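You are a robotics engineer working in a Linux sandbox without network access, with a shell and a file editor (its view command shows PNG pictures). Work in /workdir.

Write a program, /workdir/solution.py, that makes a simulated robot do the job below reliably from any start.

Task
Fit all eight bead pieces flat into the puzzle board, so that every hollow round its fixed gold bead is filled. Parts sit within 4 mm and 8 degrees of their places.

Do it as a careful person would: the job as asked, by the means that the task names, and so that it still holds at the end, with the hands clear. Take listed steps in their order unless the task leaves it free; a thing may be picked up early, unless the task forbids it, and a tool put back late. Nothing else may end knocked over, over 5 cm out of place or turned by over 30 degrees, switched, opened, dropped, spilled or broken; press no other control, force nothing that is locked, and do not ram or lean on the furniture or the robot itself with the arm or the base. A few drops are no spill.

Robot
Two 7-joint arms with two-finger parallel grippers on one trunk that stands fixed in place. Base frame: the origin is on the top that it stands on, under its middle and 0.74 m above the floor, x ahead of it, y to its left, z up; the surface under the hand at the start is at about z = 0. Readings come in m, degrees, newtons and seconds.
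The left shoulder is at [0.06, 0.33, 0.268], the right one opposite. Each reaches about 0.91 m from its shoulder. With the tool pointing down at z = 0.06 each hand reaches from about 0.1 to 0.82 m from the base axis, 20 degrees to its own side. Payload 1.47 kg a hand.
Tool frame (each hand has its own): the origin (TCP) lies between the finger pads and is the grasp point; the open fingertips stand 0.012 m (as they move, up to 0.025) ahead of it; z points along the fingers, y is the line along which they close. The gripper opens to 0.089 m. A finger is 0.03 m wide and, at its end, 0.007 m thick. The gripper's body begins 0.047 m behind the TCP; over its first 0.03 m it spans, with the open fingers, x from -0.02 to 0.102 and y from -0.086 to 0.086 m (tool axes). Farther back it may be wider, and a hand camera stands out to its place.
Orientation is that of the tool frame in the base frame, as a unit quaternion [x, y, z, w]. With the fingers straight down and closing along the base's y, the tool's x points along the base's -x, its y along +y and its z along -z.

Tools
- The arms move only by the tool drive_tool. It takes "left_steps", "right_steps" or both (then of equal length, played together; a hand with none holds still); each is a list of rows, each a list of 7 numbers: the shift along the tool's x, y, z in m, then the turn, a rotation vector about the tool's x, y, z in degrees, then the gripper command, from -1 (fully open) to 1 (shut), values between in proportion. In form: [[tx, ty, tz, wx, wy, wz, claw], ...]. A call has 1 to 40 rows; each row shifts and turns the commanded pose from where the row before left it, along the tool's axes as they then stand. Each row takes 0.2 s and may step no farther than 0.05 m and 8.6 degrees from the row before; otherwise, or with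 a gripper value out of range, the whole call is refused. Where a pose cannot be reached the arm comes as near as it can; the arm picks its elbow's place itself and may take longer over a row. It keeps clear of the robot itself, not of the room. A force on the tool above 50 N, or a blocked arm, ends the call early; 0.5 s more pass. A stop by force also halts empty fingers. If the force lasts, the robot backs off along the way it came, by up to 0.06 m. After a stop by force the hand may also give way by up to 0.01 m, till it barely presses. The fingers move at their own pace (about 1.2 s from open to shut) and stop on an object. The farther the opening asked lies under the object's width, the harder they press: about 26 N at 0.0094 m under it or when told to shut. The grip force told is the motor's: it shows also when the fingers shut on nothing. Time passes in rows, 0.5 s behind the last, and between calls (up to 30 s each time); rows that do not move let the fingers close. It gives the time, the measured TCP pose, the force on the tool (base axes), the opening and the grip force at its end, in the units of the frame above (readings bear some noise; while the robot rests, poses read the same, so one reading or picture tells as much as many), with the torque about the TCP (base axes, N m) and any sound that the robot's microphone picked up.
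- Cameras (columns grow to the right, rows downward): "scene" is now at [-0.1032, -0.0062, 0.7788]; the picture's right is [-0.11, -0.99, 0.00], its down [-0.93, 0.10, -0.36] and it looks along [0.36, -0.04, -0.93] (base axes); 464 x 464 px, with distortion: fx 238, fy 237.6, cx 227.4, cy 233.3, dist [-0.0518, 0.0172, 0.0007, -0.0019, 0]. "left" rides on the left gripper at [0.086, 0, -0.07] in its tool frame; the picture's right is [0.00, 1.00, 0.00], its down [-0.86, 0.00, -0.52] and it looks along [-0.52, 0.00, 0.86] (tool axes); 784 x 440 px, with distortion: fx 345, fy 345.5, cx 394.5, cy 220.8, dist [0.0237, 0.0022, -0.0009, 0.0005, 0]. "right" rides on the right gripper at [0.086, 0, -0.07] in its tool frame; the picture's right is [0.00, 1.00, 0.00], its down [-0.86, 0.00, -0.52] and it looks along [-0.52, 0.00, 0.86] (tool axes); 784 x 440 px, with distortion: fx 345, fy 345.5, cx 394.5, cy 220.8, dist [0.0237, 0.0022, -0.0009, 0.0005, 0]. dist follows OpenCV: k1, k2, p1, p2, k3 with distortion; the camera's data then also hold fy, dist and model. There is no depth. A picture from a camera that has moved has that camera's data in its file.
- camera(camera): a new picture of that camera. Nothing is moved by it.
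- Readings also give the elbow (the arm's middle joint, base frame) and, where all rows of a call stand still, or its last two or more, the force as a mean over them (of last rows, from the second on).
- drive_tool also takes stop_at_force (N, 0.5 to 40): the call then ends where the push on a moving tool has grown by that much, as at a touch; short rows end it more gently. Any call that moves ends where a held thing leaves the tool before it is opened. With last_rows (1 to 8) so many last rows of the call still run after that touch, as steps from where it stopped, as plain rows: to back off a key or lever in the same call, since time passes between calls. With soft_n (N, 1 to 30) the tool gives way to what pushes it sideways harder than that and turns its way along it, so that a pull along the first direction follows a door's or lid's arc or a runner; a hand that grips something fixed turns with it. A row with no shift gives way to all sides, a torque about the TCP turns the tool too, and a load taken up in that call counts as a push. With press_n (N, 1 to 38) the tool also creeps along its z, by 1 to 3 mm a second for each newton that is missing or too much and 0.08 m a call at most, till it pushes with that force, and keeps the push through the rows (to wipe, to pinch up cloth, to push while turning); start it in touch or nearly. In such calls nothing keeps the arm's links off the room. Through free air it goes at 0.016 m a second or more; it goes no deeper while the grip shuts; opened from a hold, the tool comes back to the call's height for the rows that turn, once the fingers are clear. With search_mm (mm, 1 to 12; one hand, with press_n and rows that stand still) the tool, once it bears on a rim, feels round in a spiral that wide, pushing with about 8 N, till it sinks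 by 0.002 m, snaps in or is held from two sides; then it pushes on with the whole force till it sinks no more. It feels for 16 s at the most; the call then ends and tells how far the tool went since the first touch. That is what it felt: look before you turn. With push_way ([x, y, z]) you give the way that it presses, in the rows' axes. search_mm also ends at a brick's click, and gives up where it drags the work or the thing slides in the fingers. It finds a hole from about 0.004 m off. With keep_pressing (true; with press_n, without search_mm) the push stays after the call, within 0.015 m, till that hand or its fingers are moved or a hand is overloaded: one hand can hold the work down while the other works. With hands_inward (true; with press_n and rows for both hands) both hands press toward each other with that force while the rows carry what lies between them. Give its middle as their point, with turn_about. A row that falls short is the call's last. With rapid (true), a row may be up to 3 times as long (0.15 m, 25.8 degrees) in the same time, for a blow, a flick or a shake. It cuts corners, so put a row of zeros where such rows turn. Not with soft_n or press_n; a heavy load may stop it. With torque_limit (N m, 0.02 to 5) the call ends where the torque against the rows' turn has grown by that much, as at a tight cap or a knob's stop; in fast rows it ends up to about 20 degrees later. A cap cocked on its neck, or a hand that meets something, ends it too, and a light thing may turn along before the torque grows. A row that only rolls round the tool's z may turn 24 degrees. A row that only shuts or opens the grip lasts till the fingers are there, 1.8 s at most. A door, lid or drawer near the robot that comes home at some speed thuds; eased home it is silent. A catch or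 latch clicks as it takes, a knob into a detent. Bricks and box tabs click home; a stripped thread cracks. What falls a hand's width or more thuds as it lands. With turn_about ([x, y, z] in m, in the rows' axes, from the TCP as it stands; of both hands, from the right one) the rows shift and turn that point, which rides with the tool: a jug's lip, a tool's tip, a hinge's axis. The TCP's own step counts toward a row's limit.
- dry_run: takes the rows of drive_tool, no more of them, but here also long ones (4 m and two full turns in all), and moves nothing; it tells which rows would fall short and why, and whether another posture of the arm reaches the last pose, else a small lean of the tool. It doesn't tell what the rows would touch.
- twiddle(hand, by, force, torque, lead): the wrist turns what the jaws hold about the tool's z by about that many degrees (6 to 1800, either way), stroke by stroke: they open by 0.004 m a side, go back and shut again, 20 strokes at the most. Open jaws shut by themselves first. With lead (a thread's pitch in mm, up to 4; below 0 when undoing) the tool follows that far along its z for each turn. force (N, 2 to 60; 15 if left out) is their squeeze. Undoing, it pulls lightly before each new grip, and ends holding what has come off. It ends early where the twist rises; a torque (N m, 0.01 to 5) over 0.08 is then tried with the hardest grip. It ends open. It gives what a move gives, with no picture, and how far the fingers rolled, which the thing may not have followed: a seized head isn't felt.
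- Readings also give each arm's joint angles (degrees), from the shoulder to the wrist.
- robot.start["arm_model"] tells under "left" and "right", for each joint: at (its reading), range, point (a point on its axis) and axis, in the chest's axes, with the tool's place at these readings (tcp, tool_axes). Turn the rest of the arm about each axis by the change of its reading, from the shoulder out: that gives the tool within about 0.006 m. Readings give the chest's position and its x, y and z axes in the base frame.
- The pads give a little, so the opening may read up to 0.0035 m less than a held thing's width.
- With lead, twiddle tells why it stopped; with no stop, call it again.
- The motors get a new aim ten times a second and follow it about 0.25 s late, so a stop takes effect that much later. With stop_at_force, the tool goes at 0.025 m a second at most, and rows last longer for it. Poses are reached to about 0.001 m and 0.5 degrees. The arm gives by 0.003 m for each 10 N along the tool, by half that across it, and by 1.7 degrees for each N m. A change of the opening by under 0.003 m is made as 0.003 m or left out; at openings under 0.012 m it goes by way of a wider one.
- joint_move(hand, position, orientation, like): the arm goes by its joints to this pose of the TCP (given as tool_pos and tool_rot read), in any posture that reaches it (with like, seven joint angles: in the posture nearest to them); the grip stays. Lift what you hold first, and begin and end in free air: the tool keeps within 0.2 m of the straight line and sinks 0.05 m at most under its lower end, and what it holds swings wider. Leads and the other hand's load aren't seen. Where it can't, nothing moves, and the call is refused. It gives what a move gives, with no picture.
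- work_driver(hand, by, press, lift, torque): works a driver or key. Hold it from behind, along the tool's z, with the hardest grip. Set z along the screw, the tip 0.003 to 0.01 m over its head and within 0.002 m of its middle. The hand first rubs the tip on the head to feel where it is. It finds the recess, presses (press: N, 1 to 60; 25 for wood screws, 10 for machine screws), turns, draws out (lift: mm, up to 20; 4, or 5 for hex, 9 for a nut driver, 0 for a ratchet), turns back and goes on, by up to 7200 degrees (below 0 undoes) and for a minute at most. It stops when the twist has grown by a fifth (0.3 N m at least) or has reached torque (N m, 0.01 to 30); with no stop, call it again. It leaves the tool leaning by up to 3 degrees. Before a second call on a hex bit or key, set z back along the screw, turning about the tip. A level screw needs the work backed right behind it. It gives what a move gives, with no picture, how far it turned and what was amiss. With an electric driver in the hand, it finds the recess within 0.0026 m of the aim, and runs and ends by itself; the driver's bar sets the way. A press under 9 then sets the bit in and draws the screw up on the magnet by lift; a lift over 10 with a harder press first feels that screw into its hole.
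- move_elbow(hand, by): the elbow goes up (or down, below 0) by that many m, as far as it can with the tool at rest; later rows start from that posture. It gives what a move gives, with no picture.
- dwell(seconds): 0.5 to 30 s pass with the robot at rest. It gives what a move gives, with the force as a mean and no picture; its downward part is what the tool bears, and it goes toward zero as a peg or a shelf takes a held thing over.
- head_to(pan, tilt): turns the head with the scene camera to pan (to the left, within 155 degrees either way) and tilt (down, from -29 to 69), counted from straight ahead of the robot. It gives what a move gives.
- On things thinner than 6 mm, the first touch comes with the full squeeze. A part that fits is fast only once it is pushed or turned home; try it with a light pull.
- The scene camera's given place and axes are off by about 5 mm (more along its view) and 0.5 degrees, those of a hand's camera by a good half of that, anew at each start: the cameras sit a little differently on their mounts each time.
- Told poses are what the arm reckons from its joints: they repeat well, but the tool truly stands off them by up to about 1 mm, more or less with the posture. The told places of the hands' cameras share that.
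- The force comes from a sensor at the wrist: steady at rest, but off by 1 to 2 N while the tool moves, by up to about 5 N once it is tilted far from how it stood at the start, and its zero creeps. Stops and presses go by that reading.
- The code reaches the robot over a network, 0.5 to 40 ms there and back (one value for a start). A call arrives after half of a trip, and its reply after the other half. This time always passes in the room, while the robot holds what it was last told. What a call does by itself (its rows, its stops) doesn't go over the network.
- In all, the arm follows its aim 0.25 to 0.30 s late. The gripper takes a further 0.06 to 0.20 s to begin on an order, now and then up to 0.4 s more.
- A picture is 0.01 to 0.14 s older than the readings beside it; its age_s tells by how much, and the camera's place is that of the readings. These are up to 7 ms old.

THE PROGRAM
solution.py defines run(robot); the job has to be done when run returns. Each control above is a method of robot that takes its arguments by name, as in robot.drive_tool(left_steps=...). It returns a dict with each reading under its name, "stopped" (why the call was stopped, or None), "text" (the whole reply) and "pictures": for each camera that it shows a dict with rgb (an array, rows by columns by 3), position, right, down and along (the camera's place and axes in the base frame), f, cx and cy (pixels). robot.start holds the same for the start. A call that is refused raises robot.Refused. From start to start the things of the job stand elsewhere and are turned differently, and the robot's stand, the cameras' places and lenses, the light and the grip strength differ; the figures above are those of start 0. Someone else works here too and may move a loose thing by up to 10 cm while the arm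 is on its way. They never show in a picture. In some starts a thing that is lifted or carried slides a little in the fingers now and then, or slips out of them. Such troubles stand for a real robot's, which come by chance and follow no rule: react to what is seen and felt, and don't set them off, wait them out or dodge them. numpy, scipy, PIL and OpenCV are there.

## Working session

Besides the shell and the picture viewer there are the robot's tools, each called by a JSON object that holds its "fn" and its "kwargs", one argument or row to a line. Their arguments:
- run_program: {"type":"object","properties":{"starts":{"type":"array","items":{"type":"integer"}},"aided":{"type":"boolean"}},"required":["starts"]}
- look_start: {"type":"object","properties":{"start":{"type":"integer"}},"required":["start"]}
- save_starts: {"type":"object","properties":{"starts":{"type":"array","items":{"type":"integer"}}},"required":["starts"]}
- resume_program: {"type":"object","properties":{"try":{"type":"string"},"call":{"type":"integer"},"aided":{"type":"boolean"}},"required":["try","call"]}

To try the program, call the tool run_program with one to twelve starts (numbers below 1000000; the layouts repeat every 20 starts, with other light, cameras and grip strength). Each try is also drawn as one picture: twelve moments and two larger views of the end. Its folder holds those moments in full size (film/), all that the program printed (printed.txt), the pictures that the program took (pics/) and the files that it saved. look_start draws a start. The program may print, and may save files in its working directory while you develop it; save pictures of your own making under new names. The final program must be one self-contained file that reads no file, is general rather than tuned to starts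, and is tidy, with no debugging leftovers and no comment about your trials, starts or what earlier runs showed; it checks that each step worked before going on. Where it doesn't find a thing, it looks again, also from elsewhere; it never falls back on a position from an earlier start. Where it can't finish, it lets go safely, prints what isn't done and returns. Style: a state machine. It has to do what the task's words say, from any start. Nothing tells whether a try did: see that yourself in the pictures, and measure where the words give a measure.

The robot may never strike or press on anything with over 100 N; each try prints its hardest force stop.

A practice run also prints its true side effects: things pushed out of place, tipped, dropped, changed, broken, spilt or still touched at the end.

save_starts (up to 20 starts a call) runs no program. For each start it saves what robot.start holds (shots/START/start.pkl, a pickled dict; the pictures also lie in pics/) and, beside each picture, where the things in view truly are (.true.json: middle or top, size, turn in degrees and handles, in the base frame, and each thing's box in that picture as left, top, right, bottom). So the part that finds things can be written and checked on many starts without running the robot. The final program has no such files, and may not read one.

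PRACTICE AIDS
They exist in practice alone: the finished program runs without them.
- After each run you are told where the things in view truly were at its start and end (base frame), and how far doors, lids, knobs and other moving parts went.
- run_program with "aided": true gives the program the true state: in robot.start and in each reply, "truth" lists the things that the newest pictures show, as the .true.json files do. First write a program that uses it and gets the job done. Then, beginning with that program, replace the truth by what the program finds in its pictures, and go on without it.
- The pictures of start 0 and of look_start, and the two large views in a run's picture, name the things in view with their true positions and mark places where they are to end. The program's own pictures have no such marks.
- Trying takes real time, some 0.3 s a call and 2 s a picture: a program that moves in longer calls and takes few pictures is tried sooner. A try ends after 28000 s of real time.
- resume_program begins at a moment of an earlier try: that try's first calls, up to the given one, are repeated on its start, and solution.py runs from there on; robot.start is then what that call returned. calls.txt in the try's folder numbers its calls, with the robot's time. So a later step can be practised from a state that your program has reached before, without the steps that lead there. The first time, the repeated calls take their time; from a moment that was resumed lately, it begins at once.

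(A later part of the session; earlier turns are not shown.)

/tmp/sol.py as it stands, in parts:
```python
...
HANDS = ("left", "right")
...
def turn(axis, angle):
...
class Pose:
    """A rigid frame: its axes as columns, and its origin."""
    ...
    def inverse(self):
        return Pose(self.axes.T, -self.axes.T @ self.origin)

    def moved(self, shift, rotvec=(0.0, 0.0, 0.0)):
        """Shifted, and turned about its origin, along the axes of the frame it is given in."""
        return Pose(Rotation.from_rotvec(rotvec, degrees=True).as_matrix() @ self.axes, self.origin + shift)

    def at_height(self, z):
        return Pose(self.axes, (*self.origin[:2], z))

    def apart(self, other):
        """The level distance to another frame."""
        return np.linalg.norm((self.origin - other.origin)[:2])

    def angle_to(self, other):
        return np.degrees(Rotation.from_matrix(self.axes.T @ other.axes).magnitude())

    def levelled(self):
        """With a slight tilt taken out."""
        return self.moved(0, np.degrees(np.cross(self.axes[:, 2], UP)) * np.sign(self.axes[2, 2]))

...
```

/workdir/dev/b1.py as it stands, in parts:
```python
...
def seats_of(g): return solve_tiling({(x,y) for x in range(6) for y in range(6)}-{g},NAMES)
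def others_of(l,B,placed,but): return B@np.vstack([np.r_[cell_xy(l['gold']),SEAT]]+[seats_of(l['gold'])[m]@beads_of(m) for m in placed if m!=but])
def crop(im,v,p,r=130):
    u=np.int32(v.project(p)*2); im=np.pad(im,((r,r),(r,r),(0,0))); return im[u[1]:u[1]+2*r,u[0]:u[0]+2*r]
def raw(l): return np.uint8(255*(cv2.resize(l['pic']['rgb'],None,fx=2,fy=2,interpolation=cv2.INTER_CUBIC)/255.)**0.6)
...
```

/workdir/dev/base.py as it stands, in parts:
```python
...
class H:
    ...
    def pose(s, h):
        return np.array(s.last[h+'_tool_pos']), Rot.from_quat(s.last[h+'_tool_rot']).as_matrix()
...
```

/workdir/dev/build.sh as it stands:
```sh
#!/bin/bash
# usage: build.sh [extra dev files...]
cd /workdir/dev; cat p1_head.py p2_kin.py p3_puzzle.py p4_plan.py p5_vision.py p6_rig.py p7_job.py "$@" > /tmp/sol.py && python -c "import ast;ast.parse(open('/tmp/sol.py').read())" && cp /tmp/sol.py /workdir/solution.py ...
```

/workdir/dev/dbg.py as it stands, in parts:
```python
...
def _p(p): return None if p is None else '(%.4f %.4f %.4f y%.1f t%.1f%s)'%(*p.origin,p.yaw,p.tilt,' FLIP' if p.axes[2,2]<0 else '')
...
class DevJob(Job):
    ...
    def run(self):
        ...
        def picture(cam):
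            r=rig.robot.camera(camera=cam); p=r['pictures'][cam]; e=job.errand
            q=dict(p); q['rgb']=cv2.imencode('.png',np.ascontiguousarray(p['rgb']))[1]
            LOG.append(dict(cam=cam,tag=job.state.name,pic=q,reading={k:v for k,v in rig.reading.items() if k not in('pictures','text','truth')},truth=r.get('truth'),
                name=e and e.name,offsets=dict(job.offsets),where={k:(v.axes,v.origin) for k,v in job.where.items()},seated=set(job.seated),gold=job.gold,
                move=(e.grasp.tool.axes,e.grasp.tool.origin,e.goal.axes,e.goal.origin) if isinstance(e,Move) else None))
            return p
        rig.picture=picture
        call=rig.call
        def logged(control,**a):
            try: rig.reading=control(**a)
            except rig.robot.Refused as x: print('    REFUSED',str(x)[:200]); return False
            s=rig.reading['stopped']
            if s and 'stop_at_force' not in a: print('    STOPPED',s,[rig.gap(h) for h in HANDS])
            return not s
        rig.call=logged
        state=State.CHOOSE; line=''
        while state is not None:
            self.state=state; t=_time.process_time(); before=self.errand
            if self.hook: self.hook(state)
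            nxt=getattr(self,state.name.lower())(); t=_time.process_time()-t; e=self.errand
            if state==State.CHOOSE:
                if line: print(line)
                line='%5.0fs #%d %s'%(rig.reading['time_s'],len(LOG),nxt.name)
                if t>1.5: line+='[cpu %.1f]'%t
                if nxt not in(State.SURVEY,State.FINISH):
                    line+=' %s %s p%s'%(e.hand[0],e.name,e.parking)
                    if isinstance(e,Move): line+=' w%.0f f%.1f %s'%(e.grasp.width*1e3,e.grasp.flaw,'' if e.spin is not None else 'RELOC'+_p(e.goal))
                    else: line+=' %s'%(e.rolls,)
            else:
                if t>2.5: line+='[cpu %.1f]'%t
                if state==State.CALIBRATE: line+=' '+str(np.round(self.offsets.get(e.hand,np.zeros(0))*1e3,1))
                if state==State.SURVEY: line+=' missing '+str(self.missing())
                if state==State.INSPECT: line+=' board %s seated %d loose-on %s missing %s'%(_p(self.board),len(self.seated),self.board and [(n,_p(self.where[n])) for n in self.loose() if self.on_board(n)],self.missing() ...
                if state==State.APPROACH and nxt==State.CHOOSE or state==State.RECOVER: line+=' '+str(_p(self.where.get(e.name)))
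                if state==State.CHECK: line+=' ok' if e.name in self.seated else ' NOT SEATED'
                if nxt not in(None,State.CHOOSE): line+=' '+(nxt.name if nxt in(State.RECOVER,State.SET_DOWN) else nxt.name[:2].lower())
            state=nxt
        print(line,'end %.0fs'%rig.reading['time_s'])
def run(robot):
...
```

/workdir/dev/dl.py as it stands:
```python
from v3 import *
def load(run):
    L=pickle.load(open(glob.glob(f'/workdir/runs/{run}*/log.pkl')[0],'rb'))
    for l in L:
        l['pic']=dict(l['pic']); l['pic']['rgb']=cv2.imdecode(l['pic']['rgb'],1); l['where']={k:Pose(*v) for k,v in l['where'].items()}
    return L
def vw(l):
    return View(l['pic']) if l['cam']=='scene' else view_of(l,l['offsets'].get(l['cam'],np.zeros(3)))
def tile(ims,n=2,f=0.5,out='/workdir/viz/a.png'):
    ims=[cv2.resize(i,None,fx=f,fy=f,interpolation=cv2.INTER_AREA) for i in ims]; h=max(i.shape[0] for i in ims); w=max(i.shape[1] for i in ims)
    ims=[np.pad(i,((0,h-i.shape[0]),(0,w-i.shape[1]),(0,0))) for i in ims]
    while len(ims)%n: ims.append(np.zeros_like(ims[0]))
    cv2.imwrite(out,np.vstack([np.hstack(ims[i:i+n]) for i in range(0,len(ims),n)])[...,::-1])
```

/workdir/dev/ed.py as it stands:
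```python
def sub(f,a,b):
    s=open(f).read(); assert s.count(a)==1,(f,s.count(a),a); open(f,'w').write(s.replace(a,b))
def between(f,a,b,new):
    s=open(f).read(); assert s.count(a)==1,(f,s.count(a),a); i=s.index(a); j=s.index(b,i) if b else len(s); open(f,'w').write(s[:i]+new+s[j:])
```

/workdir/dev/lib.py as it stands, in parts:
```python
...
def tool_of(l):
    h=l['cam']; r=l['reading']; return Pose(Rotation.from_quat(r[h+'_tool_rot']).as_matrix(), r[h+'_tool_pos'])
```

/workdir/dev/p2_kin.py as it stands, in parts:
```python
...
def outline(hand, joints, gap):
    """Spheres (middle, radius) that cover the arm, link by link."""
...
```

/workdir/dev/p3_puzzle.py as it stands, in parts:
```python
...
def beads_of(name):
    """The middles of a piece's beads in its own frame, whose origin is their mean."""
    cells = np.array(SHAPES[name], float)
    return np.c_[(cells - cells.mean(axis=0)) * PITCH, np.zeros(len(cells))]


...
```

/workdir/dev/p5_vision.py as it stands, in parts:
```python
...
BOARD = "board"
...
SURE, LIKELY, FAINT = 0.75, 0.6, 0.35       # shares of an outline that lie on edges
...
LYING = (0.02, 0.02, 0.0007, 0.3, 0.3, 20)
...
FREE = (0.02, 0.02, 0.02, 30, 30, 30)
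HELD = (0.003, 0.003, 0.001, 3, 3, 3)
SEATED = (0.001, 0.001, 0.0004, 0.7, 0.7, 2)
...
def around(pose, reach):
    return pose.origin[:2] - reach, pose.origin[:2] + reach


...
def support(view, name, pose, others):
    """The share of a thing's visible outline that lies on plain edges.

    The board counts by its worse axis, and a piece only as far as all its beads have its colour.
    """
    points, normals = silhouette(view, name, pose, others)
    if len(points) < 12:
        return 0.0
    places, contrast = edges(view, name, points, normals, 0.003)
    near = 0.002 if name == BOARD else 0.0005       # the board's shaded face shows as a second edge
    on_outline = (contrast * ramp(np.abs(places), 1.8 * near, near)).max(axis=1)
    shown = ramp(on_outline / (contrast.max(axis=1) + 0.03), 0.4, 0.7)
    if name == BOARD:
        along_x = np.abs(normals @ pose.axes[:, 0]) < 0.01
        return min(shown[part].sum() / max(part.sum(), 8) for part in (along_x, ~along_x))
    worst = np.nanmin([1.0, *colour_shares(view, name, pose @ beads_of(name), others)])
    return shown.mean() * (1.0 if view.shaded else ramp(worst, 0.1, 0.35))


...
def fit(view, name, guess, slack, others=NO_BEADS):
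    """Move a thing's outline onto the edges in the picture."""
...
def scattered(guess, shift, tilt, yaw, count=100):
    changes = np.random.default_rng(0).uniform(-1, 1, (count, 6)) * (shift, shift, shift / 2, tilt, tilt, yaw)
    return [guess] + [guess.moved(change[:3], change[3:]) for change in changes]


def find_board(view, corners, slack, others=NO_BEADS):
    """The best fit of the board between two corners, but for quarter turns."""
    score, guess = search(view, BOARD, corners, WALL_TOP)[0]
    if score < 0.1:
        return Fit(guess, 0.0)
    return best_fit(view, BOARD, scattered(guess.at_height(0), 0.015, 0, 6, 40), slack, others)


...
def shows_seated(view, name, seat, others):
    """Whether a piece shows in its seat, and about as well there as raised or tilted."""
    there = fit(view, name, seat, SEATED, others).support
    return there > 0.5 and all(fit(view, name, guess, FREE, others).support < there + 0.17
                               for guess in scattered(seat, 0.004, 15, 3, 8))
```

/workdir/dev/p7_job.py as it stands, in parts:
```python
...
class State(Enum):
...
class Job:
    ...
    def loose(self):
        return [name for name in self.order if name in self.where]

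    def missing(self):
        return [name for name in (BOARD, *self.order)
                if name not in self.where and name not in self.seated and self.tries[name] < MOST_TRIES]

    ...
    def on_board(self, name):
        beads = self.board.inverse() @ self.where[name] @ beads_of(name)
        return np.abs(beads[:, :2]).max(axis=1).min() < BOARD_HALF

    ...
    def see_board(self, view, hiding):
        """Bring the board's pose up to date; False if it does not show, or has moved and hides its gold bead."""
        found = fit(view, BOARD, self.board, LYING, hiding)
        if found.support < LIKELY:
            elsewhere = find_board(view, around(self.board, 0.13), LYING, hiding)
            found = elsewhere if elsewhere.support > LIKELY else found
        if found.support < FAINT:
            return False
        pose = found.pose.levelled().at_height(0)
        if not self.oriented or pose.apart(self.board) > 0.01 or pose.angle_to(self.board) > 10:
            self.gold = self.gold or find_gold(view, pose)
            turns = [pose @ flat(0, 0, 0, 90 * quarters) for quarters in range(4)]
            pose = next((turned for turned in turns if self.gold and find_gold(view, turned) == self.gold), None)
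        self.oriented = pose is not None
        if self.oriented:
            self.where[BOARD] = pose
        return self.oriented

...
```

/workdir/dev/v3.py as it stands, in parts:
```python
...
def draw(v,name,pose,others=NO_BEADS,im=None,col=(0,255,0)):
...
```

View /workdir/viz/a.png

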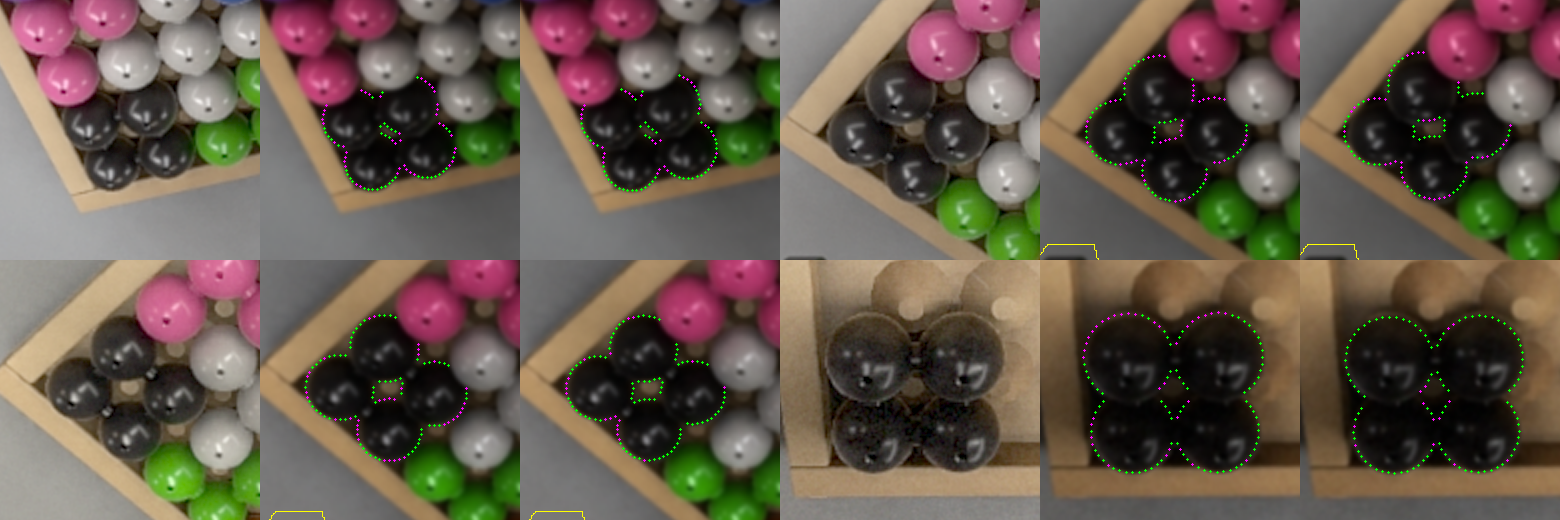

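```bash
cd /workdir/dev; python - <<'E'
from ed import *
between('p5_vision.py','def shows_seated(',None,'''def shows_seated(view, name, seat, others):
    """Whether a piece shows in its seat, and not plainly better when raised, tilted or shifted."""
    there = fit(view, name, seat, SEATED, others).support
    if there < FAINT:
        return False
    for guess in scattered(seat, 0.004, 15, 3, 8):
        rival = fit(view, name, guess, FREE, others)
        off = rival.pose @ beads_of(name) - seat @ beads_of(name)
        if rival.support > max(there + 0.17, 0.7) and max(off[:, 2].max(), np.hypot(*off.T[:2]).max()) > 0.003:
            return False
    return True


''')
E
cat > b2.py <<'E'
from b1 import *
R={}
for f in sorted(glob.glob('/workdir/runs/01[12]_start*'))[int(sys.argv[1])::2]:
    run=f.split('/')[-1]; L=load(run)
    for k,l in enumerate(L):
        if l['tag'] not in('CHECK','INSPECT') or not l['gold']: continue
        v=vw(l); B=l['where'][BOARD]; placed=l['seated']|({l['name']} if l['tag']=='CHECK' else set())
        if not placed: continue
        B=fit(v,BOARD,B,LYING,others_of(l,B,placed,None)).pose.levelled().at_height(0)
        for n in (placed if l['tag']=='INSPECT' else [l['name']]):
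            seat=B@seats_of(l['gold'])[n]; o=others_of(l,B,placed,n); R.setdefault(n,[]).append(fit(v,n,seat,SEATED,o).support)
            if not shows_seated(v,n,seat,o): print('ALARM',run,k,n,R[n][-1])
for n,r in R.items(): print(n,len(r),np.round(np.percentile(r,[0,10,50]),2))
E
(python b2.py 0 > /tmp/o1 &  python b2.py 1 > /tmp/o2; wait); cat /tmp/o1 /tmp/o2
cat > b3.py <<'E'
from b1 import *
L=load('012_start103'); ims=[]
for k in range(35,47):
    l=L[k]; v=vw(l); T=tool_of(l); g=Pose(*l['move'][:2]); goal=Pose(*l['move'][2:]); guess=T@g.inverse(); n=l['name']
    f=fit(v,n,guess,HELD); B=l['where'][BOARD]; fb=fit(v,BOARD,B,LYING,np.vstack([others_of(l,B,l['seated'],None),f.pose@beads_of(n)]))
    print(k,l['tag'],'held',round(f.support,2),np.round((f.pose.origin-guess.origin)*1e3,1),'tilt %.1f/%.1f'%(guess.tilt,f.pose.tilt),'tooltilt %.1f'%T.tilt,'board',round(fb.support,2),np.round((fb.pose.origin-B.origin)*1e3,1),'z %.3f'%T.origin[2],l['reading'][l['cam']+'_finger_gap'])
    if k in(35,36,37,38,40,44): ims.append(crop(draw(v,n,f.pose),v,guess.origin,300))
tile(ims,3,0.7)
E
python b3.py
```

```text
ALARM 012_start111 56 black 0.6532317590106715
black 11 [0.49 0.58 0.67]
blue 13 [0.63 0.77 0.87]
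purple 13 [0.64 0.69 0.83]
pink 12 [0.71 0.76 0.82]
red 13 [0.66 0.69 0.84]
orange 13 [0.69 0.75 0.84]
green 13 [0.7  0.73 0.84]
white 13 [0.74 0.79 0.88]
black 9 [0.6  0.63 0.7 ]
blue 7 [0.82 0.84 0.89]
purple 9 [0.54 0.69 0.79]
pink 8 [0.69 0.74 0.83]
red 9 [0.66 0.69 0.87]
orange 9 [0.77 0.8  0.85]
green 9 [0.76 0.8  0.88]
white 9 [0.7  0.77 0.88]
35 CARRY held 1.0 [-0.6 -0.6  0.2] tilt 0.4/0.7 tooltilt 0.4 board 0.0 [-1.3  4.3 -0. ] z 0.078 0.0609
36 CARRY held 0.98 [-0.4 -0.3  0.1] tilt 0.2/0.7 tooltilt 0.3 board 1.0 [ 0.2 -0.6  0.3] z 0.077 0.0609
37 INSERT held 0.9 [ 0.  0. -0.] tilt 0.0/0.5 tooltilt 0.3 board 0.5 [-0.8  0.1  0.4] z 0.050 0.0609
38 CARRY held 0.97 [0.  0.1 0.1] tilt 0.0/0.8 tooltilt 0.3 board 1.0 [6.3 1.7 0.5] z 0.077 0.0609
39 CARRY held 0.96 [0.3 0.2 0. ] tilt 0.0/0.2 tooltilt 0.3 board 1.0 [6.2 1.3 0.3] z 0.077 0.0609
40 CARRY held 0.97 [ 0.3 -0.3 -0. ] tilt 0.1/0.5 tooltilt 0.3 board 1.0 [ 0.5 -0.1  0.3] z 0.077 0.0609
41 INSERT held 0.91 [-0.7  0.2  0.1] tilt 0.1/0.6 tooltilt 0.4 board 0.5 [-1.2 -0.1  0.5] z 0.050 0.0609
42 CARRY held 0.97 [ 0.6  0.1 -0.1] tilt 0.1/0.3 tooltilt 0.3 board 1.0 [5.4 1.3 0.3] z 0.077 0.0609
43 CARRY held 0.97 [-0.2  0.1  0.1] tilt 0.0/0.2 tooltilt 0.3 board 1.0 [5.4 1.3 0.3] z 0.077 0.0609
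44 CARRY held 0.97 [-0.  -0.1 -0. ] tilt 0.1/0.5 tooltilt 0.3 board 1.0 [0.4 0.2 0.2] z 0.077 0.0609
45 INSERT held 0.86 [-0.2 -0.5 -0. ] tilt 0.0/0.3 tooltilt 0.3 board 0.5 [-0.8 -0.8  0.3] z 0.050 0.0609
46 CHECK held 0.0 [-1.   0.4  0. ] tilt 0.1/0.3 tooltilt 0.2 board 1.0 [0.8 0.3 0.4] z 0.086 0.0884
```

View /workdir/viz/a.png

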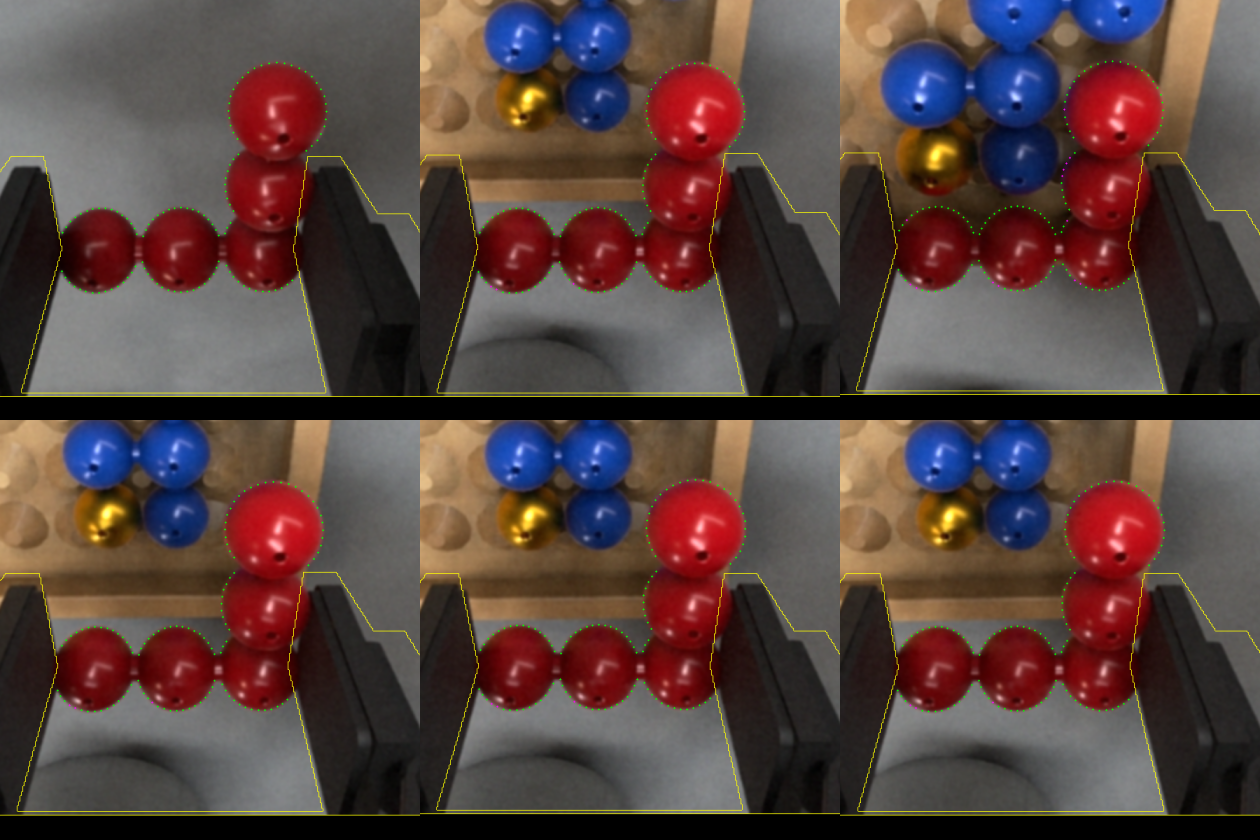

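```bash
cd /workdir/dev; python - <<'E'
from ed import *
f='p5_vision.py'
sub(f,'''        if rival.support > max(there + 0.17, 0.7) and max(off[:, 2].max(), np.hypot(*off.T[:2]).max()) > 0.003:
''','''        astray = np.linalg.norm(off, axis=1).max() > 0.003 and off[:, 2].mean() > -0.001
        if astray and rival.support > max(there + 0.17, 0.7):
''')
sub(f,"return min(shown[part].sum() / max(part.sum(), 8) for part in (along_x, ~along_x))","return min((shown[part].sum() + 4) / (part.sum() + 8) for part in (along_x, ~along_x))")
sub(f,"    The board counts by its worse axis, and a piece only as far as all its beads have its colour.","    The board counts by its worse axis, a hidden one as a half, and a piece only as far as its beads have its colour.")
sub('p7_job.py','''        if found.support < LIKELY:
            elsewhere = find_board(view, around(self.board, 0.13), LYING, hiding)
            found = elsewhere if elsewhere.support > LIKELY else found
        if found.support < FAINT:
            return False
''','''        if found.support < (FAINT if self.oriented else SURE):
            found = find_board(view, around(self.board, 0.13), LYING, hiding)
            if found.support < SURE:
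                return False
''')
E
cat > b4.py <<'E'
from b1 import *
R=[];F=[]; rng=np.random.default_rng(0)
for f in sorted(glob.glob('/workdir/runs/01[12]_start*'))[int(sys.argv[1])::2]:
    run=f.split('/')[-1]; L=load(run)
    for k,l in enumerate(L):
        if l['tag'] not in('INSERT','INSPECT','CHECK') or not l['gold']: continue
        v=vw(l); B=l['where'][BOARD]; o=others_of(l,B,l['seated'],None)
        if l['tag']=='INSERT': o=np.vstack([o,tool_of(l)@Pose(*l['move'][:2]).inverse()@beads_of(l['name'])])
        ft=fit(v,BOARD,B,LYING,o); R.append((l['tag'],ft.support,ft.pose.apart(B)*1e3,ft.pose.angle_to(B),run,k))
        a=rng.uniform(0,360); d=rng.uniform(0.012,0.1); W=B.moved(turn('z',a)@(d,0,0),(0,0,rng.choice([0,rng.uniform(-20,20)])))
        fw=fit(v,BOARD,W,LYING,o)
        if fw.pose.apart(B)>0.004:
            F.append((l['tag'],fw.support))
            if fw.support<FAINT and l['tag']!='CHECK':
                g=find_board(v,around(W,0.13),LYING,o); F.append((l['tag']+' refound',g.support))
                if g.support>SURE and g.pose.apart(B)>0.003: print('WRONG',run,k,g.support,g.pose.apart(B))
for t in('INSPECT','CHECK','INSERT'):
    a=np.array([r[1:4] for r in R if r[0]==t]); print(t,len(a),'sup',np.percentile(a[:,0],[0,5,50]),'mm',np.percentile(a[:,1],[50,95,100]),'deg',np.percentile(a[:,2],[50,100]))
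for t in sorted({f[0] for f in F}): print('false guess',t,np.percentile([f[1] for f in F if f[0]==t],[0,10,50,90,97,100]))
print([r for r in R if r[2]>2 or r[1]<0.6])
E
(python b4.py 0 > /tmp/o1 &  python b4.py 1 > /tmp/o2; wait); cat /tmp/o1 /tmp/o2
```

```text
WRONG 011_start108 39 0.9069767441860465 0.003714173223475702
INSPECT 7 sup [0.658  0.745  0.9487] mm [0.8692 1.4381 1.5703] deg [0.1734 0.2042]
CHECK 47 sup [0.8485 0.8834 0.9375] mm [0.3934 0.9098 1.1061] deg [0.1161 0.3224]
INSERT 49 sup [0.6154 0.6769 0.875 ] mm [0.4157 1.1631 3.7139] deg [0.0869 0.2468]
false guess CHECK [0.0526 0.0635 0.0926 0.1521 0.1867 0.2059]
false guess INSERT [0.     0.0635 0.1056 0.1746 0.2027 0.2941]
false guess INSERT refound [0.1941 0.6667 0.883  0.931  0.9358 0.9375]
false guess INSPECT [0.0597 0.068  0.082  0.1295 0.1654 0.1808]
false guess INSPECT refound [0.913  0.9341 0.9487 0.9487 0.9487 0.9487]
[('INSERT', np.float64(0.9069767441860465), np.float64(3.713897563830834), np.float64(0.15281393828511095), '011_start108', 39)]
INSPECT 4 sup [0.9487 0.9487 0.9487] mm [0.53   0.987  1.0462] deg [0.1386 0.225 ]
CHECK 45 sup [0.8824 0.8824 0.9365] mm [0.4381 1.1028 1.2102] deg [0.1509 0.3651]
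INSERT 45 sup [0.6635 0.7641 0.907 ] mm [0.4188 0.9086 1.2907] deg [0.0845 0.4655]
false guess CHECK [0.0513 0.0582 0.1053 0.185  0.2605 0.2967]
false guess INSERT [0.0645 0.0722 0.1111 0.2105 0.2865 0.4615]
false guess INSERT refound [0.5979 0.781  0.907  0.9322 0.9365 0.9365]
false guess INSPECT [0.0667 0.0717 0.0934 0.1076 0.1088 0.1094]
false guess INSPECT refound [0.9487 0.9487 0.9487 0.9487 0.9487 0.9487]
[]
```

```bash
cd /workdir/dev; python - <<'E'
from ed import *
sub('p7_job.py','''        if found.support < (FAINT if self.oriented else SURE):
            found = find_board(view, around(self.board, 0.13), LYING, hiding)
            if found.support < SURE:
''','''        if found.support < (FAINT if self.oriented else LIKELY):
            found = find_board(view, around(self.board, 0.13), LYING, hiding)
            if found.support < LIKELY:
''')
between('dbg.py','        call=rig.call','        state=State.CHOOSE','''        class Spy:
            def __init__(s,r): s.r=r
            def __getattr__(s,n):
                f=getattr(s.r,n)
                if n not in('drive_tool','joint_move','dry_run'): return f
                def g(**a):
                    try: x=f(**a)
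                    except s.r.Refused as e: print('    REFUSED',n,str(e)[:100]); raise
                    if n=='dry_run':
                        if 'fall short' in x['text']: print('    DRY',x['text'][:130])
                    elif x['stopped'] and 'stop_at_force' not in a: print('    STOPPED',n,x['stopped'][:110],x['left_finger_gap'],x['right_finger_gap'])
                    if n!='dry_run':
                        for h in HANDS:
                            P=np.vstack(outline(h,np.array(x[h+'_joint angles']),x[h+'_finger_gap'])); job.ext=max(job.ext,(np.abs(P[:,1])+P[:,3]).max() if job.state!=State.SURVEY else 0)
                    return x
                return g
        rig.robot=Spy(rig.robot); self.ext=0
''')
sub('dbg.py',"print(line,'end %.0fs'%rig.reading['time_s'])","print(line,'end %.0fs ext %.3f'%(rig.reading['time_s'],self.ext))")
sub('dbg.py',"if t>1.5: line+='[cpu %.1f]'%t","if t>8: line+='[cpu %.0f]'%t")
sub('dbg.py',"if t>2.5: line+='[cpu %.1f]'%t","if t>8: line+='[cpu %.0f]'%t")
sub('dbg.py',"line+=' board %s seated %d loose-on %s missing %s'%(_p(self.board),len(self.seated),self.board and [(n,_p(self.where[n])) for n in self.loose() if self.on_board(n)],self.missing())","line+=' %s seated %d %s %s'%(_p(self.board),len(self.seated),self.board and [(n,_p(self.where[n])) for n in self.loose() if self.on_board(n)] or '',self.missing() or '')")
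sub('dbg.py',"if state==State.APPROACH and nxt==State.CHOOSE or state==State.RECOVER:","if state==State.APPROACH and nxt==State.CHOOSE or state in(State.RECOVER,State.LOCATE):")
E
./build.sh dbg.py
```

```text
1557 /workdir/solution.py
```

{"fn": "run_program", "kwargs": {
  "starts": [200,202,210,214,212,213]
}}

```text
start 200: the program ran to its end; ended at 382 s after 267 calls; force stops 0; side effects: none; picture: runs/014_start200/film.png
truly, at the start (base frame, m): puzzle board middle [0.135, -0.174, 0.015], turned -157.0 degrees; bead puzzle piece middle [0.245, -0.416, 0.01], turned -2.0 degrees; bead puzzle piece middle [0.386, 0.332, 0.01], turned 166.0 degrees; bead puzzle piece middle [0.323, -0.132, 0.01], turned -47.0 degrees; bead puzzle piece middle [0.197, 0.021, 0.01], turned 33.0 degrees; bead puzzle piece middle [0.409, 0.012, 0.01], turned -97.0 degrees; bead puzzle piece middle [0.349, -0.267, 0.01], turned 5.0 degrees; bead puzzle piece middle [0.171, -0.355, 0.01], turned -84.0 degrees; bead puzzle piece middle [0.195, 0.261, 0.01], turned -148.0 degrees
truly, at the end (base frame, m): puzzle board middle [0.134, -0.175, 0.015], turned -158.0 degrees; bead puzzle piece middle [0.174, -0.191, 0.02], turned -157.0 degrees; bead puzzle piece middle [0.122, -0.224, 0.02], turned -158.0 degrees; bead puzzle piece middle [0.167, -0.172, 0.02], turned -158.0 degrees; bead puzzle piece middle [0.11, -0.196, 0.02], turned -158.0 degrees; bead puzzle piece middle [0.121, -0.169, 0.02], turned -67.0 degrees; bead puzzle piece middle [0.157, -0.121, 0.02], turned -158.0 degrees; bead puzzle piece middle [0.129, -0.132, 0.02], turned -159.0 degrees; bead puzzle piece middle [0.08, -0.152, 0.02], turned -68.0 degrees
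    0s #0 SURVEY missing []
    5s #1 CALIBRATE l board p-90 (90,) [-0.1  1.1 -6.8]
   17s #4 INSPECT l board p-90 (90,) (0.1354 -0.1747 0.0000 y22.8 t0.0) seated 0  
   20s #5 CALIBRATE r black p-30 w40 f0.0 RELOC(0.3600 0.2000 0.0100 y-90.0 t0.0) [ 3.8 -0.5 -6.5]
   42s #8 APPROACH r black p-30 w40 f0.0 RELOC(0.3400 0.0600 0.0100 y-0.0 t0.0) pi ca SET_DOWN
   74s #12 APPROACH l black p-90 w40 f0.0  pi ca in ch ok
  105s #18 APPROACH l blue p-90 w61 f0.5  pi ca in ch ok
  132s #24 APPROACH l purple p-90 w34 f1.0  pi ca in ch ok
  161s #30 APPROACH r pink p-90 w40 f11.4 RELOC(0.2400 -0.0800 0.0100 y90.0 t0.0) pi ca SET_DOWN
  197s #34 APPROACH l pink p-90 w40 f0.5  pi ca in ch ok
  223s #40 APPROACH r red p-90 w61 f5.7 RELOC(0.3400 -0.0400 0.0100 y-0.0 t0.0) pi ca SET_DOWN
  256s #44 APPROACH l red p-60 w61 f0.5  pi ca in ch ok
  289s #50 APPROACH l orange p-60 w20 f0.0  pi ca in ch ok
  318s #57 APPROACH l green p-60 w40 f0.5  pi ca in ch ok
  347s #63 APPROACH l white p-60 w61 f1.0  pi ca in ch ok
  372s #69 INSPECT l board p-60 (120,) (0.1342 -0.1745 0.0000 y22.4 t0.0) seated 8  
Done: all eight pieces are seated in the board.
  376s #70 FINISH end 382s ext 0.509

start 202: the program ran to its end; ended at 338 s after 256 calls; force stops 0; side effects: none; picture: runs/014_start202/film.png
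truly, at the start (base frame, m): puzzle board middle [0.192, -0.127, 0.015], turned 63.0 degrees; bead puzzle piece middle [0.234, 0.166, 0.01], turned -167.0 degrees; bead puzzle piece middle [0.525, 0.159, 0.01], turned 157.0 degrees; bead puzzle piece middle [0.173, -0.293, 0.01], turned -122.0 degrees; bead puzzle piece middle [0.352, 0.307, 0.01], turned 165.0 degrees; bead puzzle piece middle [0.341, 0.051, 0.01], turned 159.0 degrees; bead puzzle piece middle [0.429, -0.013, 0.01], turned 82.0 degrees; bead puzzle piece middle [0.573, -0.17, 0.01], turned -158.0 degrees; bead puzzle piece middle [0.393, 0.183, 0.01], turned -78.0 degrees; stock jar middle [0.698, -0.4, 0.055], turned 130.0 degrees
truly, at the end (base frame, m): puzzle board middle [0.191, -0.127, 0.015], turned 63.0 degrees; bead puzzle piece middle [0.151, -0.141, 0.02], turned 64.0 degrees; bead puzzle piece middle [0.169, -0.082, 0.02], turned 63.0 degrees; bead puzzle piece middle [0.169, -0.15, 0.02], turned 63.0 degrees; bead puzzle piece middle [0.197, -0.095, 0.02], turned 64.0 degrees; bead puzzle piece middle [0.206, -0.123, 0.02], turned 152.0 degrees; bead puzzle piece middle [0.21, -0.183, 0.02], turned 63.0 degrees; bead puzzle piece middle [0.224, -0.155, 0.02], turned -116.0 degrees; bead puzzle piece middle [0.247, -0.109, 0.02], turned -26.0 degrees
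    0s #0 SURVEY missing []
    5s #1 CALIBRATE l board p-90 (0,) [-5.4 -1.8  3.9]
   17s #4 INSPECT l board p-90 (0,) (0.1917 -0.1265 0.0000 y62.9 t0.0) seated 0  
   19s #5 APPROACH l black p-90 w40 f0.0  pi ca in ch ok
   45s #11 APPROACH l blue p-30 w61 f0.5  (0.1685 -0.2909 0.0100 y-122.0 t0.0)
   57s #12 APPROACH l blue p-30 w66 f6.6 RELOC(0.3600 -0.0400 0.0100 y90.0 t0.0) pi ca SET_DOWN
   90s #16 APPROACH l blue p-30 w40 f0.5  pi ca in ch ok
  114s #22 APPROACH l purple p-30 w41 f0.5  pi ca in ch ok
  138s #28 APPROACH l pink p-30 w40 f0.5  (0.5734 -0.1697 0.0100 y21.7 t0.0)
  144s #29 CALIBRATE r pink p-90 w40 f0.5  [-0.8  1.9 -2.1]
  158s #32 APPROACH r pink p-90 w40 f0.5  pi ca in ch ok
  183s #38 APPROACH l red p-90 w61 f0.5  pi ca in RECOVER None SET_DOWN
  223s #43 INSPECT l board p-90 (30,) (0.1912 -0.1271 0.0000 y63.1 t0.0) seated 4  
  228s #44 APPROACH l red p-90 w61 f0.5  pi ca in ch ok
  251s #50 APPROACH l orange p-90 w20 f0.0  pi ca in ch ok
  277s #56 APPROACH l green p-90 w40 f0.5  pi ca in ch ok
  302s #62 APPROACH l white p-90 w49 f1.0  pi ca in ch ok
  328s #68 INSPECT l board p-90 (-60,) (0.1913 -0.1269 0.0000 y63.1 t0.0) seated 8  
Done: all eight pieces are seated in the board.
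  332s #69 FINISH end 338s ext 0.573

start 210: the program ran to its end; ended at 271 s after 209 calls; force stops 0; side effects: none; picture: runs/014_start210/film.png
truly, at the start (base frame, m): puzzle board middle [0.276, -0.024, 0.015], turned -88.0 degrees; bead puzzle piece middle [0.127, -0.095, 0.01], turned 68.0 degrees; bead puzzle piece middle [0.342, 0.289, 0.01], turned -116.0 degrees; bead puzzle piece middle [0.279, -0.426, 0.01], turned -103.0 degrees; bead puzzle piece middle [0.315, 0.144, 0.01], turned -52.0 degrees; bead puzzle piece middle [0.171, 0.216, 0.01], turned -149.0 degrees; bead puzzle piece middle [0.475, -0.005, 0.01], turned 112.0 degrees; bead puzzle piece middle [0.317, -0.249, 0.01], turned 125.0 degrees; bead puzzle piece middle [0.422, 0.171, 0.01], turned 12.0 degrees; stock box middle [0.645, 0.486, 0.075], turned -92.0 degrees; stock box middle [0.645, 0.49, 0.025], turned -85.0 degrees
truly, at the end (base frame, m): puzzle board middle [0.276, -0.024, 0.015], turned -88.0 degrees; bead puzzle piece middle [0.306, 0.008, 0.02], turned -88.0 degrees; bead puzzle piece middle [0.318, -0.053, 0.02], turned -88.0 degrees; bead puzzle piece middle [0.285, 0.008, 0.02], turned -89.0 degrees; bead puzzle piece middle [0.287, -0.054, 0.02], turned -89.0 degrees; bead puzzle piece middle [0.265, -0.034, 0.02], turned -179.0 degrees; bead puzzle piece middle [0.233, 0.016, 0.02], turned -89.0 degrees; bead puzzle piece middle [0.234, -0.014, 0.02], turned -88.0 degrees; bead puzzle piece middle [0.236, -0.066, 0.02], turned 92.0 degrees
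    0s #0 SURVEY missing []
    7s #1 CALIBRATE l board p-90 (0,) [ 2.5  1.3 -1.9]
   19s #4 INSPECT l board p-90 (0,) (0.2757 -0.0232 0.0000 y1.3 t0.0) seated 0  
   22s #5 APPROACH l black p-90 w40 f0.0  pi ca in ch ok
   47s #11 CALIBRATE r blue p-90 w61 f0.5  [ 1.1  1.1 -4.1]
   62s #14 APPROACH r blue p-90 w61 f0.5  (0.2754 -0.4254 0.0101 y-103.2 t0.0)
   66s #15 APPROACH r blue p-90 w41 f0.5  pi ca in ch ok
   91s #21 APPROACH r purple p-90 w41 f0.5  pi ca in ch ok
  118s #27 APPROACH r pink p-90 w40 f0.5  pi ca in ch ok
  147s #33 APPROACH l red p-90 w61 f0.5  pi ca in ch ok
  179s #39 APPROACH l orange p-90 w20 f0.0  pi ca in ch ok
  204s #45 APPROACH l green p-90 w40 f0.5  pi ca in ch ok
  229s #51 APPROACH r white p-60 w49 f1.0  pi ca in ch ok
  260s #57 INSPECT r board p-60 (0,) (0.2762 -0.0246 0.0000 y1.5 t0.0) seated 8  
Done: all eight pieces are seated in the board.
  266s #58 FINISH end 271s ext 0.516

start 214: the program ran to its end; ended at 309 s after 243 calls; force stops 0; side effects: none; picture: runs/014_start214/film.png
truly, at the start (base frame, m): puzzle board middle [0.237, -0.07, 0.015], turned 79.0 degrees; bead puzzle piece middle [0.19, 0.084, 0.01], turned -68.0 degrees; bead puzzle piece middle [0.16, -0.251, 0.01], turned 85.0 degrees; bead puzzle piece middle [0.292, 0.169, 0.01], turned 32.0 degrees; bead puzzle piece middle [0.46, -0.164, 0.01], turned 131.0 degrees; bead puzzle piece middle [0.071, -0.149, 0.01], turned -156.0 degrees; bead puzzle piece middle [0.003, 0.224, 0.01], turned -129.0 degrees; bead puzzle piece middle [0.102, -0.012, 0.01], turned -171.0 degrees; bead puzzle piece middle [0.295, -0.203, 0.01], turned 77.0 degrees
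truly, at the end (base frame, m): puzzle board middle [0.237, -0.07, 0.015], turned 79.0 degrees; bead puzzle piece middle [0.202, -0.094, 0.02], turned 79.0 degrees; bead puzzle piece middle [0.204, -0.032, 0.02], turned 80.0 degrees; bead puzzle piece middle [0.221, -0.098, 0.02], turned 80.0 degrees; bead puzzle piece middle [0.234, -0.037, 0.02], turned 79.0 degrees; bead puzzle piece middle [0.25, -0.061, 0.02], turned 168.0 degrees; bead puzzle piece middle [0.27, -0.118, 0.02], turned 80.0 degrees; bead puzzle piece middle [0.276, -0.088, 0.02], turned 79.0 degrees; bead puzzle piece middle [0.286, -0.038, 0.02], turned 79.0 degrees
    0s #0 SURVEY missing []
   13s #2 CALIBRATE l board p-90 (0,) [ 0.7 -1.6 -1.1]
   24s #5 INSPECT l board p-90 (0,) (0.2378 -0.0703 0.0000 y79.2 t0.0) seated 0  
   26s #6 APPROACH l black p-90 w40 f0.0  pi ca in ch ok
   48s #12 APPROACH l blue p-90 w61 f0.5  pi ca in ch ok
   72s #18 APPROACH l purple p-90 w49 f6.1 RELOC(0.3000 0.1600 0.0100 y-0.0 t0.0) pi ca SET_DOWN
  102s #22 APPROACH l purple p-90 w41 f0.5  pi ca in ch ok
  129s #29 APPROACH l pink p-90 w40 f5.1 RELOC(0.4000 0.0000 0.0100 y-0.0 t0.0) pi ca SET_DOWN
  157s #33 APPROACH l pink p-90 w40 f0.5  pi ca in ch ok
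  183s #39 APPROACH l red p-90 w61 f0.5  pi ca in ch ok
  211s #45 LOCATE l orange p-30 (120,) (0.1551 -0.2474 0.0100 y85.5 t0.0)
  227s #46 APPROACH l orange p-30 w40 f0.5  pi ca in ch ok
  252s #52 APPROACH l green p-30 w40 f0.5  pi ca in ch ok
  275s #58 APPROACH l white p-90 w49 f1.0  pi ca in ch ok
  299s #64 INSPECT l board p-90 (-30,) (0.2379 -0.0697 0.0000 y79.0 t0.0) seated 8  
Done: all eight pieces are seated in the board.
  303s #65 FINISH end 309s ext 0.533

start 212: the program ran to its end; ended at 333 s after 246 calls; force stops 0; side effects: none; picture: runs/014_start212/film.png
truly, at the start (base frame, m): puzzle board middle [0.405, 0.048, 0.015], turned -80.0 degrees; bead puzzle piece middle [0.105, 0.081, 0.01], turned -50.0 degrees; bead puzzle piece middle [0.196, -0.019, 0.01], turned 52.0 degrees; bead puzzle piece middle [0.267, -0.187, 0.01], turned -15.0 degrees; bead puzzle piece middle [0.243, 0.078, 0.01], turned -176.0 degrees; bead puzzle piece middle [0.287, 0.216, 0.01], turned 57.0 degrees; bead puzzle piece middle [0.054, -0.126, 0.01], turned 156.0 degrees; bead puzzle piece middle [0.354, -0.226, 0.01], turned -81.0 degrees; bead puzzle piece middle [0.089, 0.224, 0.01], turned -137.0 degrees; stock box middle [0.595, 0.486, 0.075], turned -92.0 degrees; stock box middle [0.595, 0.49, 0.025], turned -85.0 degrees
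truly, at the end (base frame, m): puzzle board middle [0.405, 0.049, 0.015], turned -79.0 degrees; bead puzzle piece middle [0.429, 0.084, 0.02], turned -79.0 degrees; bead puzzle piece middle [0.451, 0.026, 0.02], turned -79.0 degrees; bead puzzle piece middle [0.409, 0.081, 0.02], turned -79.0 degrees; bead puzzle piece middle [0.421, 0.021, 0.02], turned -80.0 degrees; bead puzzle piece middle [0.397, 0.037, 0.02], turned 101.0 degrees; bead puzzle piece middle [0.357, 0.081, 0.02], turned -79.0 degrees; bead puzzle piece middle [0.363, 0.051, 0.02], turned -79.0 degrees; bead puzzle piece middle [0.372, 0.001, 0.02], turned -171.0 degrees
    0s #0 SURVEY missing []
    5s #1 CALIBRATE l board p-90 (0,) [-0.4 -0.5 -3.7]
   17s #4 INSPECT l board p-90 (0,) (0.4051 0.0480 0.0000 y10.1 t0.0) seated 0  
   19s #5 CALIBRATE r black p-90 w49 f3.3 RELOC(0.4600 -0.0800 0.0100 y-90.0 t0.0) [ 0.9  1.2 -5.3]
   37s #8 APPROACH r black p-90 w49 f3.3 RELOC(0.2800 -0.0400 0.0100 y90.0 t0.0) (0.0887 0.2248 0.0099 y43.1 t0.0)
   45s #9 APPROACH r black p-90 w40 f5.3 RELOC(0.4600 -0.0800 0.0100 y180.0 t0.0) pi ca SET_DOWN
   76s #13 APPROACH r black p-90 w40 f0.0  pi ca in ch ok
  102s #19 APPROACH r blue p-90 w41 f0.5  pi ca in ch ok
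  127s #25 APPROACH l purple p-90 w34 f1.0  (0.0584 -0.1235 0.0100 y157.2 t0.0)
  139s #26 APPROACH l purple p-90 w40 f4.6 RELOC(0.2800 -0.0400 0.0100 y-0.0 t0.0) pi ca SET_DOWN
  167s #30 APPROACH l purple p-90 w41 f0.5  pi ca in ch ok
  190s #36 APPROACH l pink p-90 w40 f0.5  pi ca in ch ok
  216s #42 APPROACH r red p-90 w61 f0.5  pi ca in ch ok
  246s #48 APPROACH r orange p-90 w20 f0.0  pi ca in ch ok
  271s #54 APPROACH r green p-90 w40 f0.5  pi ca in ch ok
  298s #60 APPROACH r white p-90 w49 f1.0  pi ca in ch ok
  325s #66 INSPECT r board p-90 (0,) (0.4050 0.0485 0.0000 y10.8 t0.0) seated 8  
Done: all eight pieces are seated in the board.
  328s #67 FINISH end 332s ext 0.507

start 213: the program ran to its end; ended at 258 s after 205 calls; force stops 0; side effects: none; picture: runs/014_start213/film.png
truly, at the start (base frame, m): puzzle board middle [0.296, 0.048, 0.015], turned -3.0 degrees; bead puzzle piece middle [0.536, 0.151, 0.01], turned 68.0 degrees; bead puzzle piece middle [0.278, -0.141, 0.01], turned 121.0 degrees; bead puzzle piece middle [0.396, 0.356, 0.01], turned 12.0 degrees; bead puzzle piece middle [0.43, 0.176, 0.01], turned -47.0 degrees; bead puzzle piece middle [0.173, -0.281, 0.01], turned 170.0 degrees; bead puzzle piece middle [0.41, -0.073, 0.01], turned -54.0 degrees; bead puzzle piece middle [0.25, 0.202, 0.01], turned -6.0 degrees; bead puzzle piece middle [0.567, -0.153, 0.01], turned 171.0 degrees
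truly, at the end (base frame, m): puzzle board middle [0.297, 0.048, 0.015], turned -3.0 degrees; bead puzzle piece middle [0.267, 0.08, 0.02], turned -2.0 degrees; bead puzzle piece middle [0.329, 0.088, 0.02], turned -2.0 degrees; bead puzzle piece middle [0.267, 0.06, 0.02], turned -2.0 degrees; bead puzzle piece middle [0.328, 0.057, 0.02], turned -3.0 degrees; bead puzzle piece middle [0.307, 0.038, 0.02], turned 177.0 degrees; bead puzzle piece middle [0.254, 0.009, 0.02], turned -3.0 degrees; bead puzzle piece middle [0.285, 0.008, 0.02], turned -2.0 degrees; bead puzzle piece middle [0.336, 0.005, 0.02], turned 177.0 degrees
    0s #0 SURVEY missing []
    5s #1 CALIBRATE l board p-90 (0,) [-2.   0.7 -0.8]
   17s #4 INSPECT l board p-90 (0,) (0.2955 0.0480 0.0000 y87.4 t0.0) seated 0  
   19s #5 APPROACH l black p-90 w40 f0.0  pi ca in ch ok
   44s #11 APPROACH l blue p-90 w61 f0.5  pi ca in ch ok
   68s #17 APPROACH l purple p-90 w41 f0.5  pi ca in ch ok
   92s #23 CALIBRATE r pink p-90 w40 f0.5  [ 2.8  1.1 -5.4]
  107s #26 APPROACH r pink p-90 w40 f0.5  pi ca in ch ok
  131s #32 APPROACH r red p-90 w61 f0.5  pi ca in ch ok
  157s #38 APPROACH r orange p-90 w20 f0.0  pi ca in ch ok
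  185s #44 APPROACH r green p-90 w41 f0.5  pi ca in ch ok
  209s #50 APPROACH l white p-30 w49 f1.0  (0.1720 -0.2810 0.0101 y80.2 t0.0)
  223s #51 APPROACH l white p-30 w49 f6.2  pi ca in ch ok
  247s #57 INSPECT l board p-30 (-30,) (0.2964 0.0487 0.0000 y87.3 t0.0) seated 8  
Done: all eight pieces are seated in the board.
  252s #58 FINISH end 258s ext 0.509
```

```bash
cd /workdir/dev; cat > b3.py <<'E'
from b1 import *
L=load(sys.argv[1]); ims=[]
for k in range(int(sys.argv[2]),int(sys.argv[3])):
    l=L[k]; v=vw(l); T=tool_of(l); n=l['name']; r=l['reading']; h=l['cam']
    if not l['move']: print(k,l['tag']); ims.append(raw(l)[::2,::2]); continue
    g=Pose(*l['move'][:2]); goal=Pose(*l['move'][2:]); guess=T@g.inverse()
    f=fit(v,n,guess,HELD); B=l['where'][BOARD]; fb=fit(v,BOARD,B,LYING,np.vstack([others_of(l,B,l['seated'],None),f.pose@beads_of(n)]))
    print(k,l['tag'],'t %.1f'%r['time_s'],'held',round(f.support,2),np.round((f.pose.origin-guess.origin)*1e3,1),'tilt %.1f/%.1f'%(guess.tilt,f.pose.tilt),'tooltilt %.1f'%T.tilt,'board',round(fb.support,2),np.round((fb.pose.origin-B.origin)*1e3,1),'z %.3f'%T.origin[2],r[h+'_finger_gap'],r[h+'_wrist_force'],'off goal',np.round((f.pose.origin-goal.origin)*1e3,1))
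    ims.append(draw(v,BOARD,fb.pose,im=draw(v,n,f.pose),col=(0,255,255))[::2,::2])
tile(ims,2,0.9)
E
python b3.py 014_start202 39 44; sed -n 130,165p ../runs/014_start202/calls.txt | tr '\n' ';'
```

```text
39 PICK t 192.9 held 0.0 [ 1.8 -0.  -0. ] tilt 0.2/0.1 tooltilt 0.2 board 0.0 [0. 0. 0.] z 0.077 0.0797 [-0.2, 0.1, 0.2] off goal [105.8 305.8  40.1]
40 CARRY t 200.8 held 0.93 [0.1 1.4 0.4] tilt 0.3/1.4 tooltilt 0.3 board 0.0 [0. 0. 0.] z 0.078 0.0608 [-0.1, 0.3, -0.3] off goal [105.  308.   40.7]
41 CARRY t 205.1 held 0.92 [-0.7  1.2  0.3] tilt 0.3/1.2 tooltilt 0.3 board 0.59 [1.3 0.6 0. ] z 0.077 0.0608 [0.2, -0.2, -0.4] off goal [ 0.2  0.6 40.4]
42 INSERT t 206.9 held 0.93 [-0.5  0.1  0.2] tilt 0.2/0.9 tooltilt 0.3 board 0.15 [ 0.5 -0.6  0.4] z 0.051 0.0608 [0.2, -0.2, 0.0] off goal [-0.  -0.2 14.2]
43 INSPECT
130 178.0 s drive_tool;131 180.8 s drive_tool;132 181.8 s drive_tool;133 182.7 s drive_tool;134 182.7 s camera;135 184.2 s drive_tool;136 187.4 s joint_move;137 190.6 s joint_move;138 191.8 s drive_tool;139 191.8 s camera;140 191.9 s dry_run;141 192.9 s drive_tool;142 192.9 s camera;143 193.8 s drive_tool;144 194.5 s drive_tool;145 197.7 s drive_tool;146 199.6 s drive_tool;147 200.8 s drive_tool;148 200.8 s camera;149 205.1 s drive_tool;150 205.1 s camera;151 206.9 s drive_tool;152 206.9 s camera;153 208.4 s drive_tool;154 209.5 s drive_tool;155 211.2 s drive_tool;156 212.0 s drive_tool;157 220.0 s drive_tool;158 221.6 s drive_tool;159 222.6 s drive_tool;160 223.5 s drive_tool;161 226.9 s joint_move;162 228.1 s drive_tool;163 228.1 s camera;164 230.0 s drive_tool;165 231.7 s joint_move;
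```

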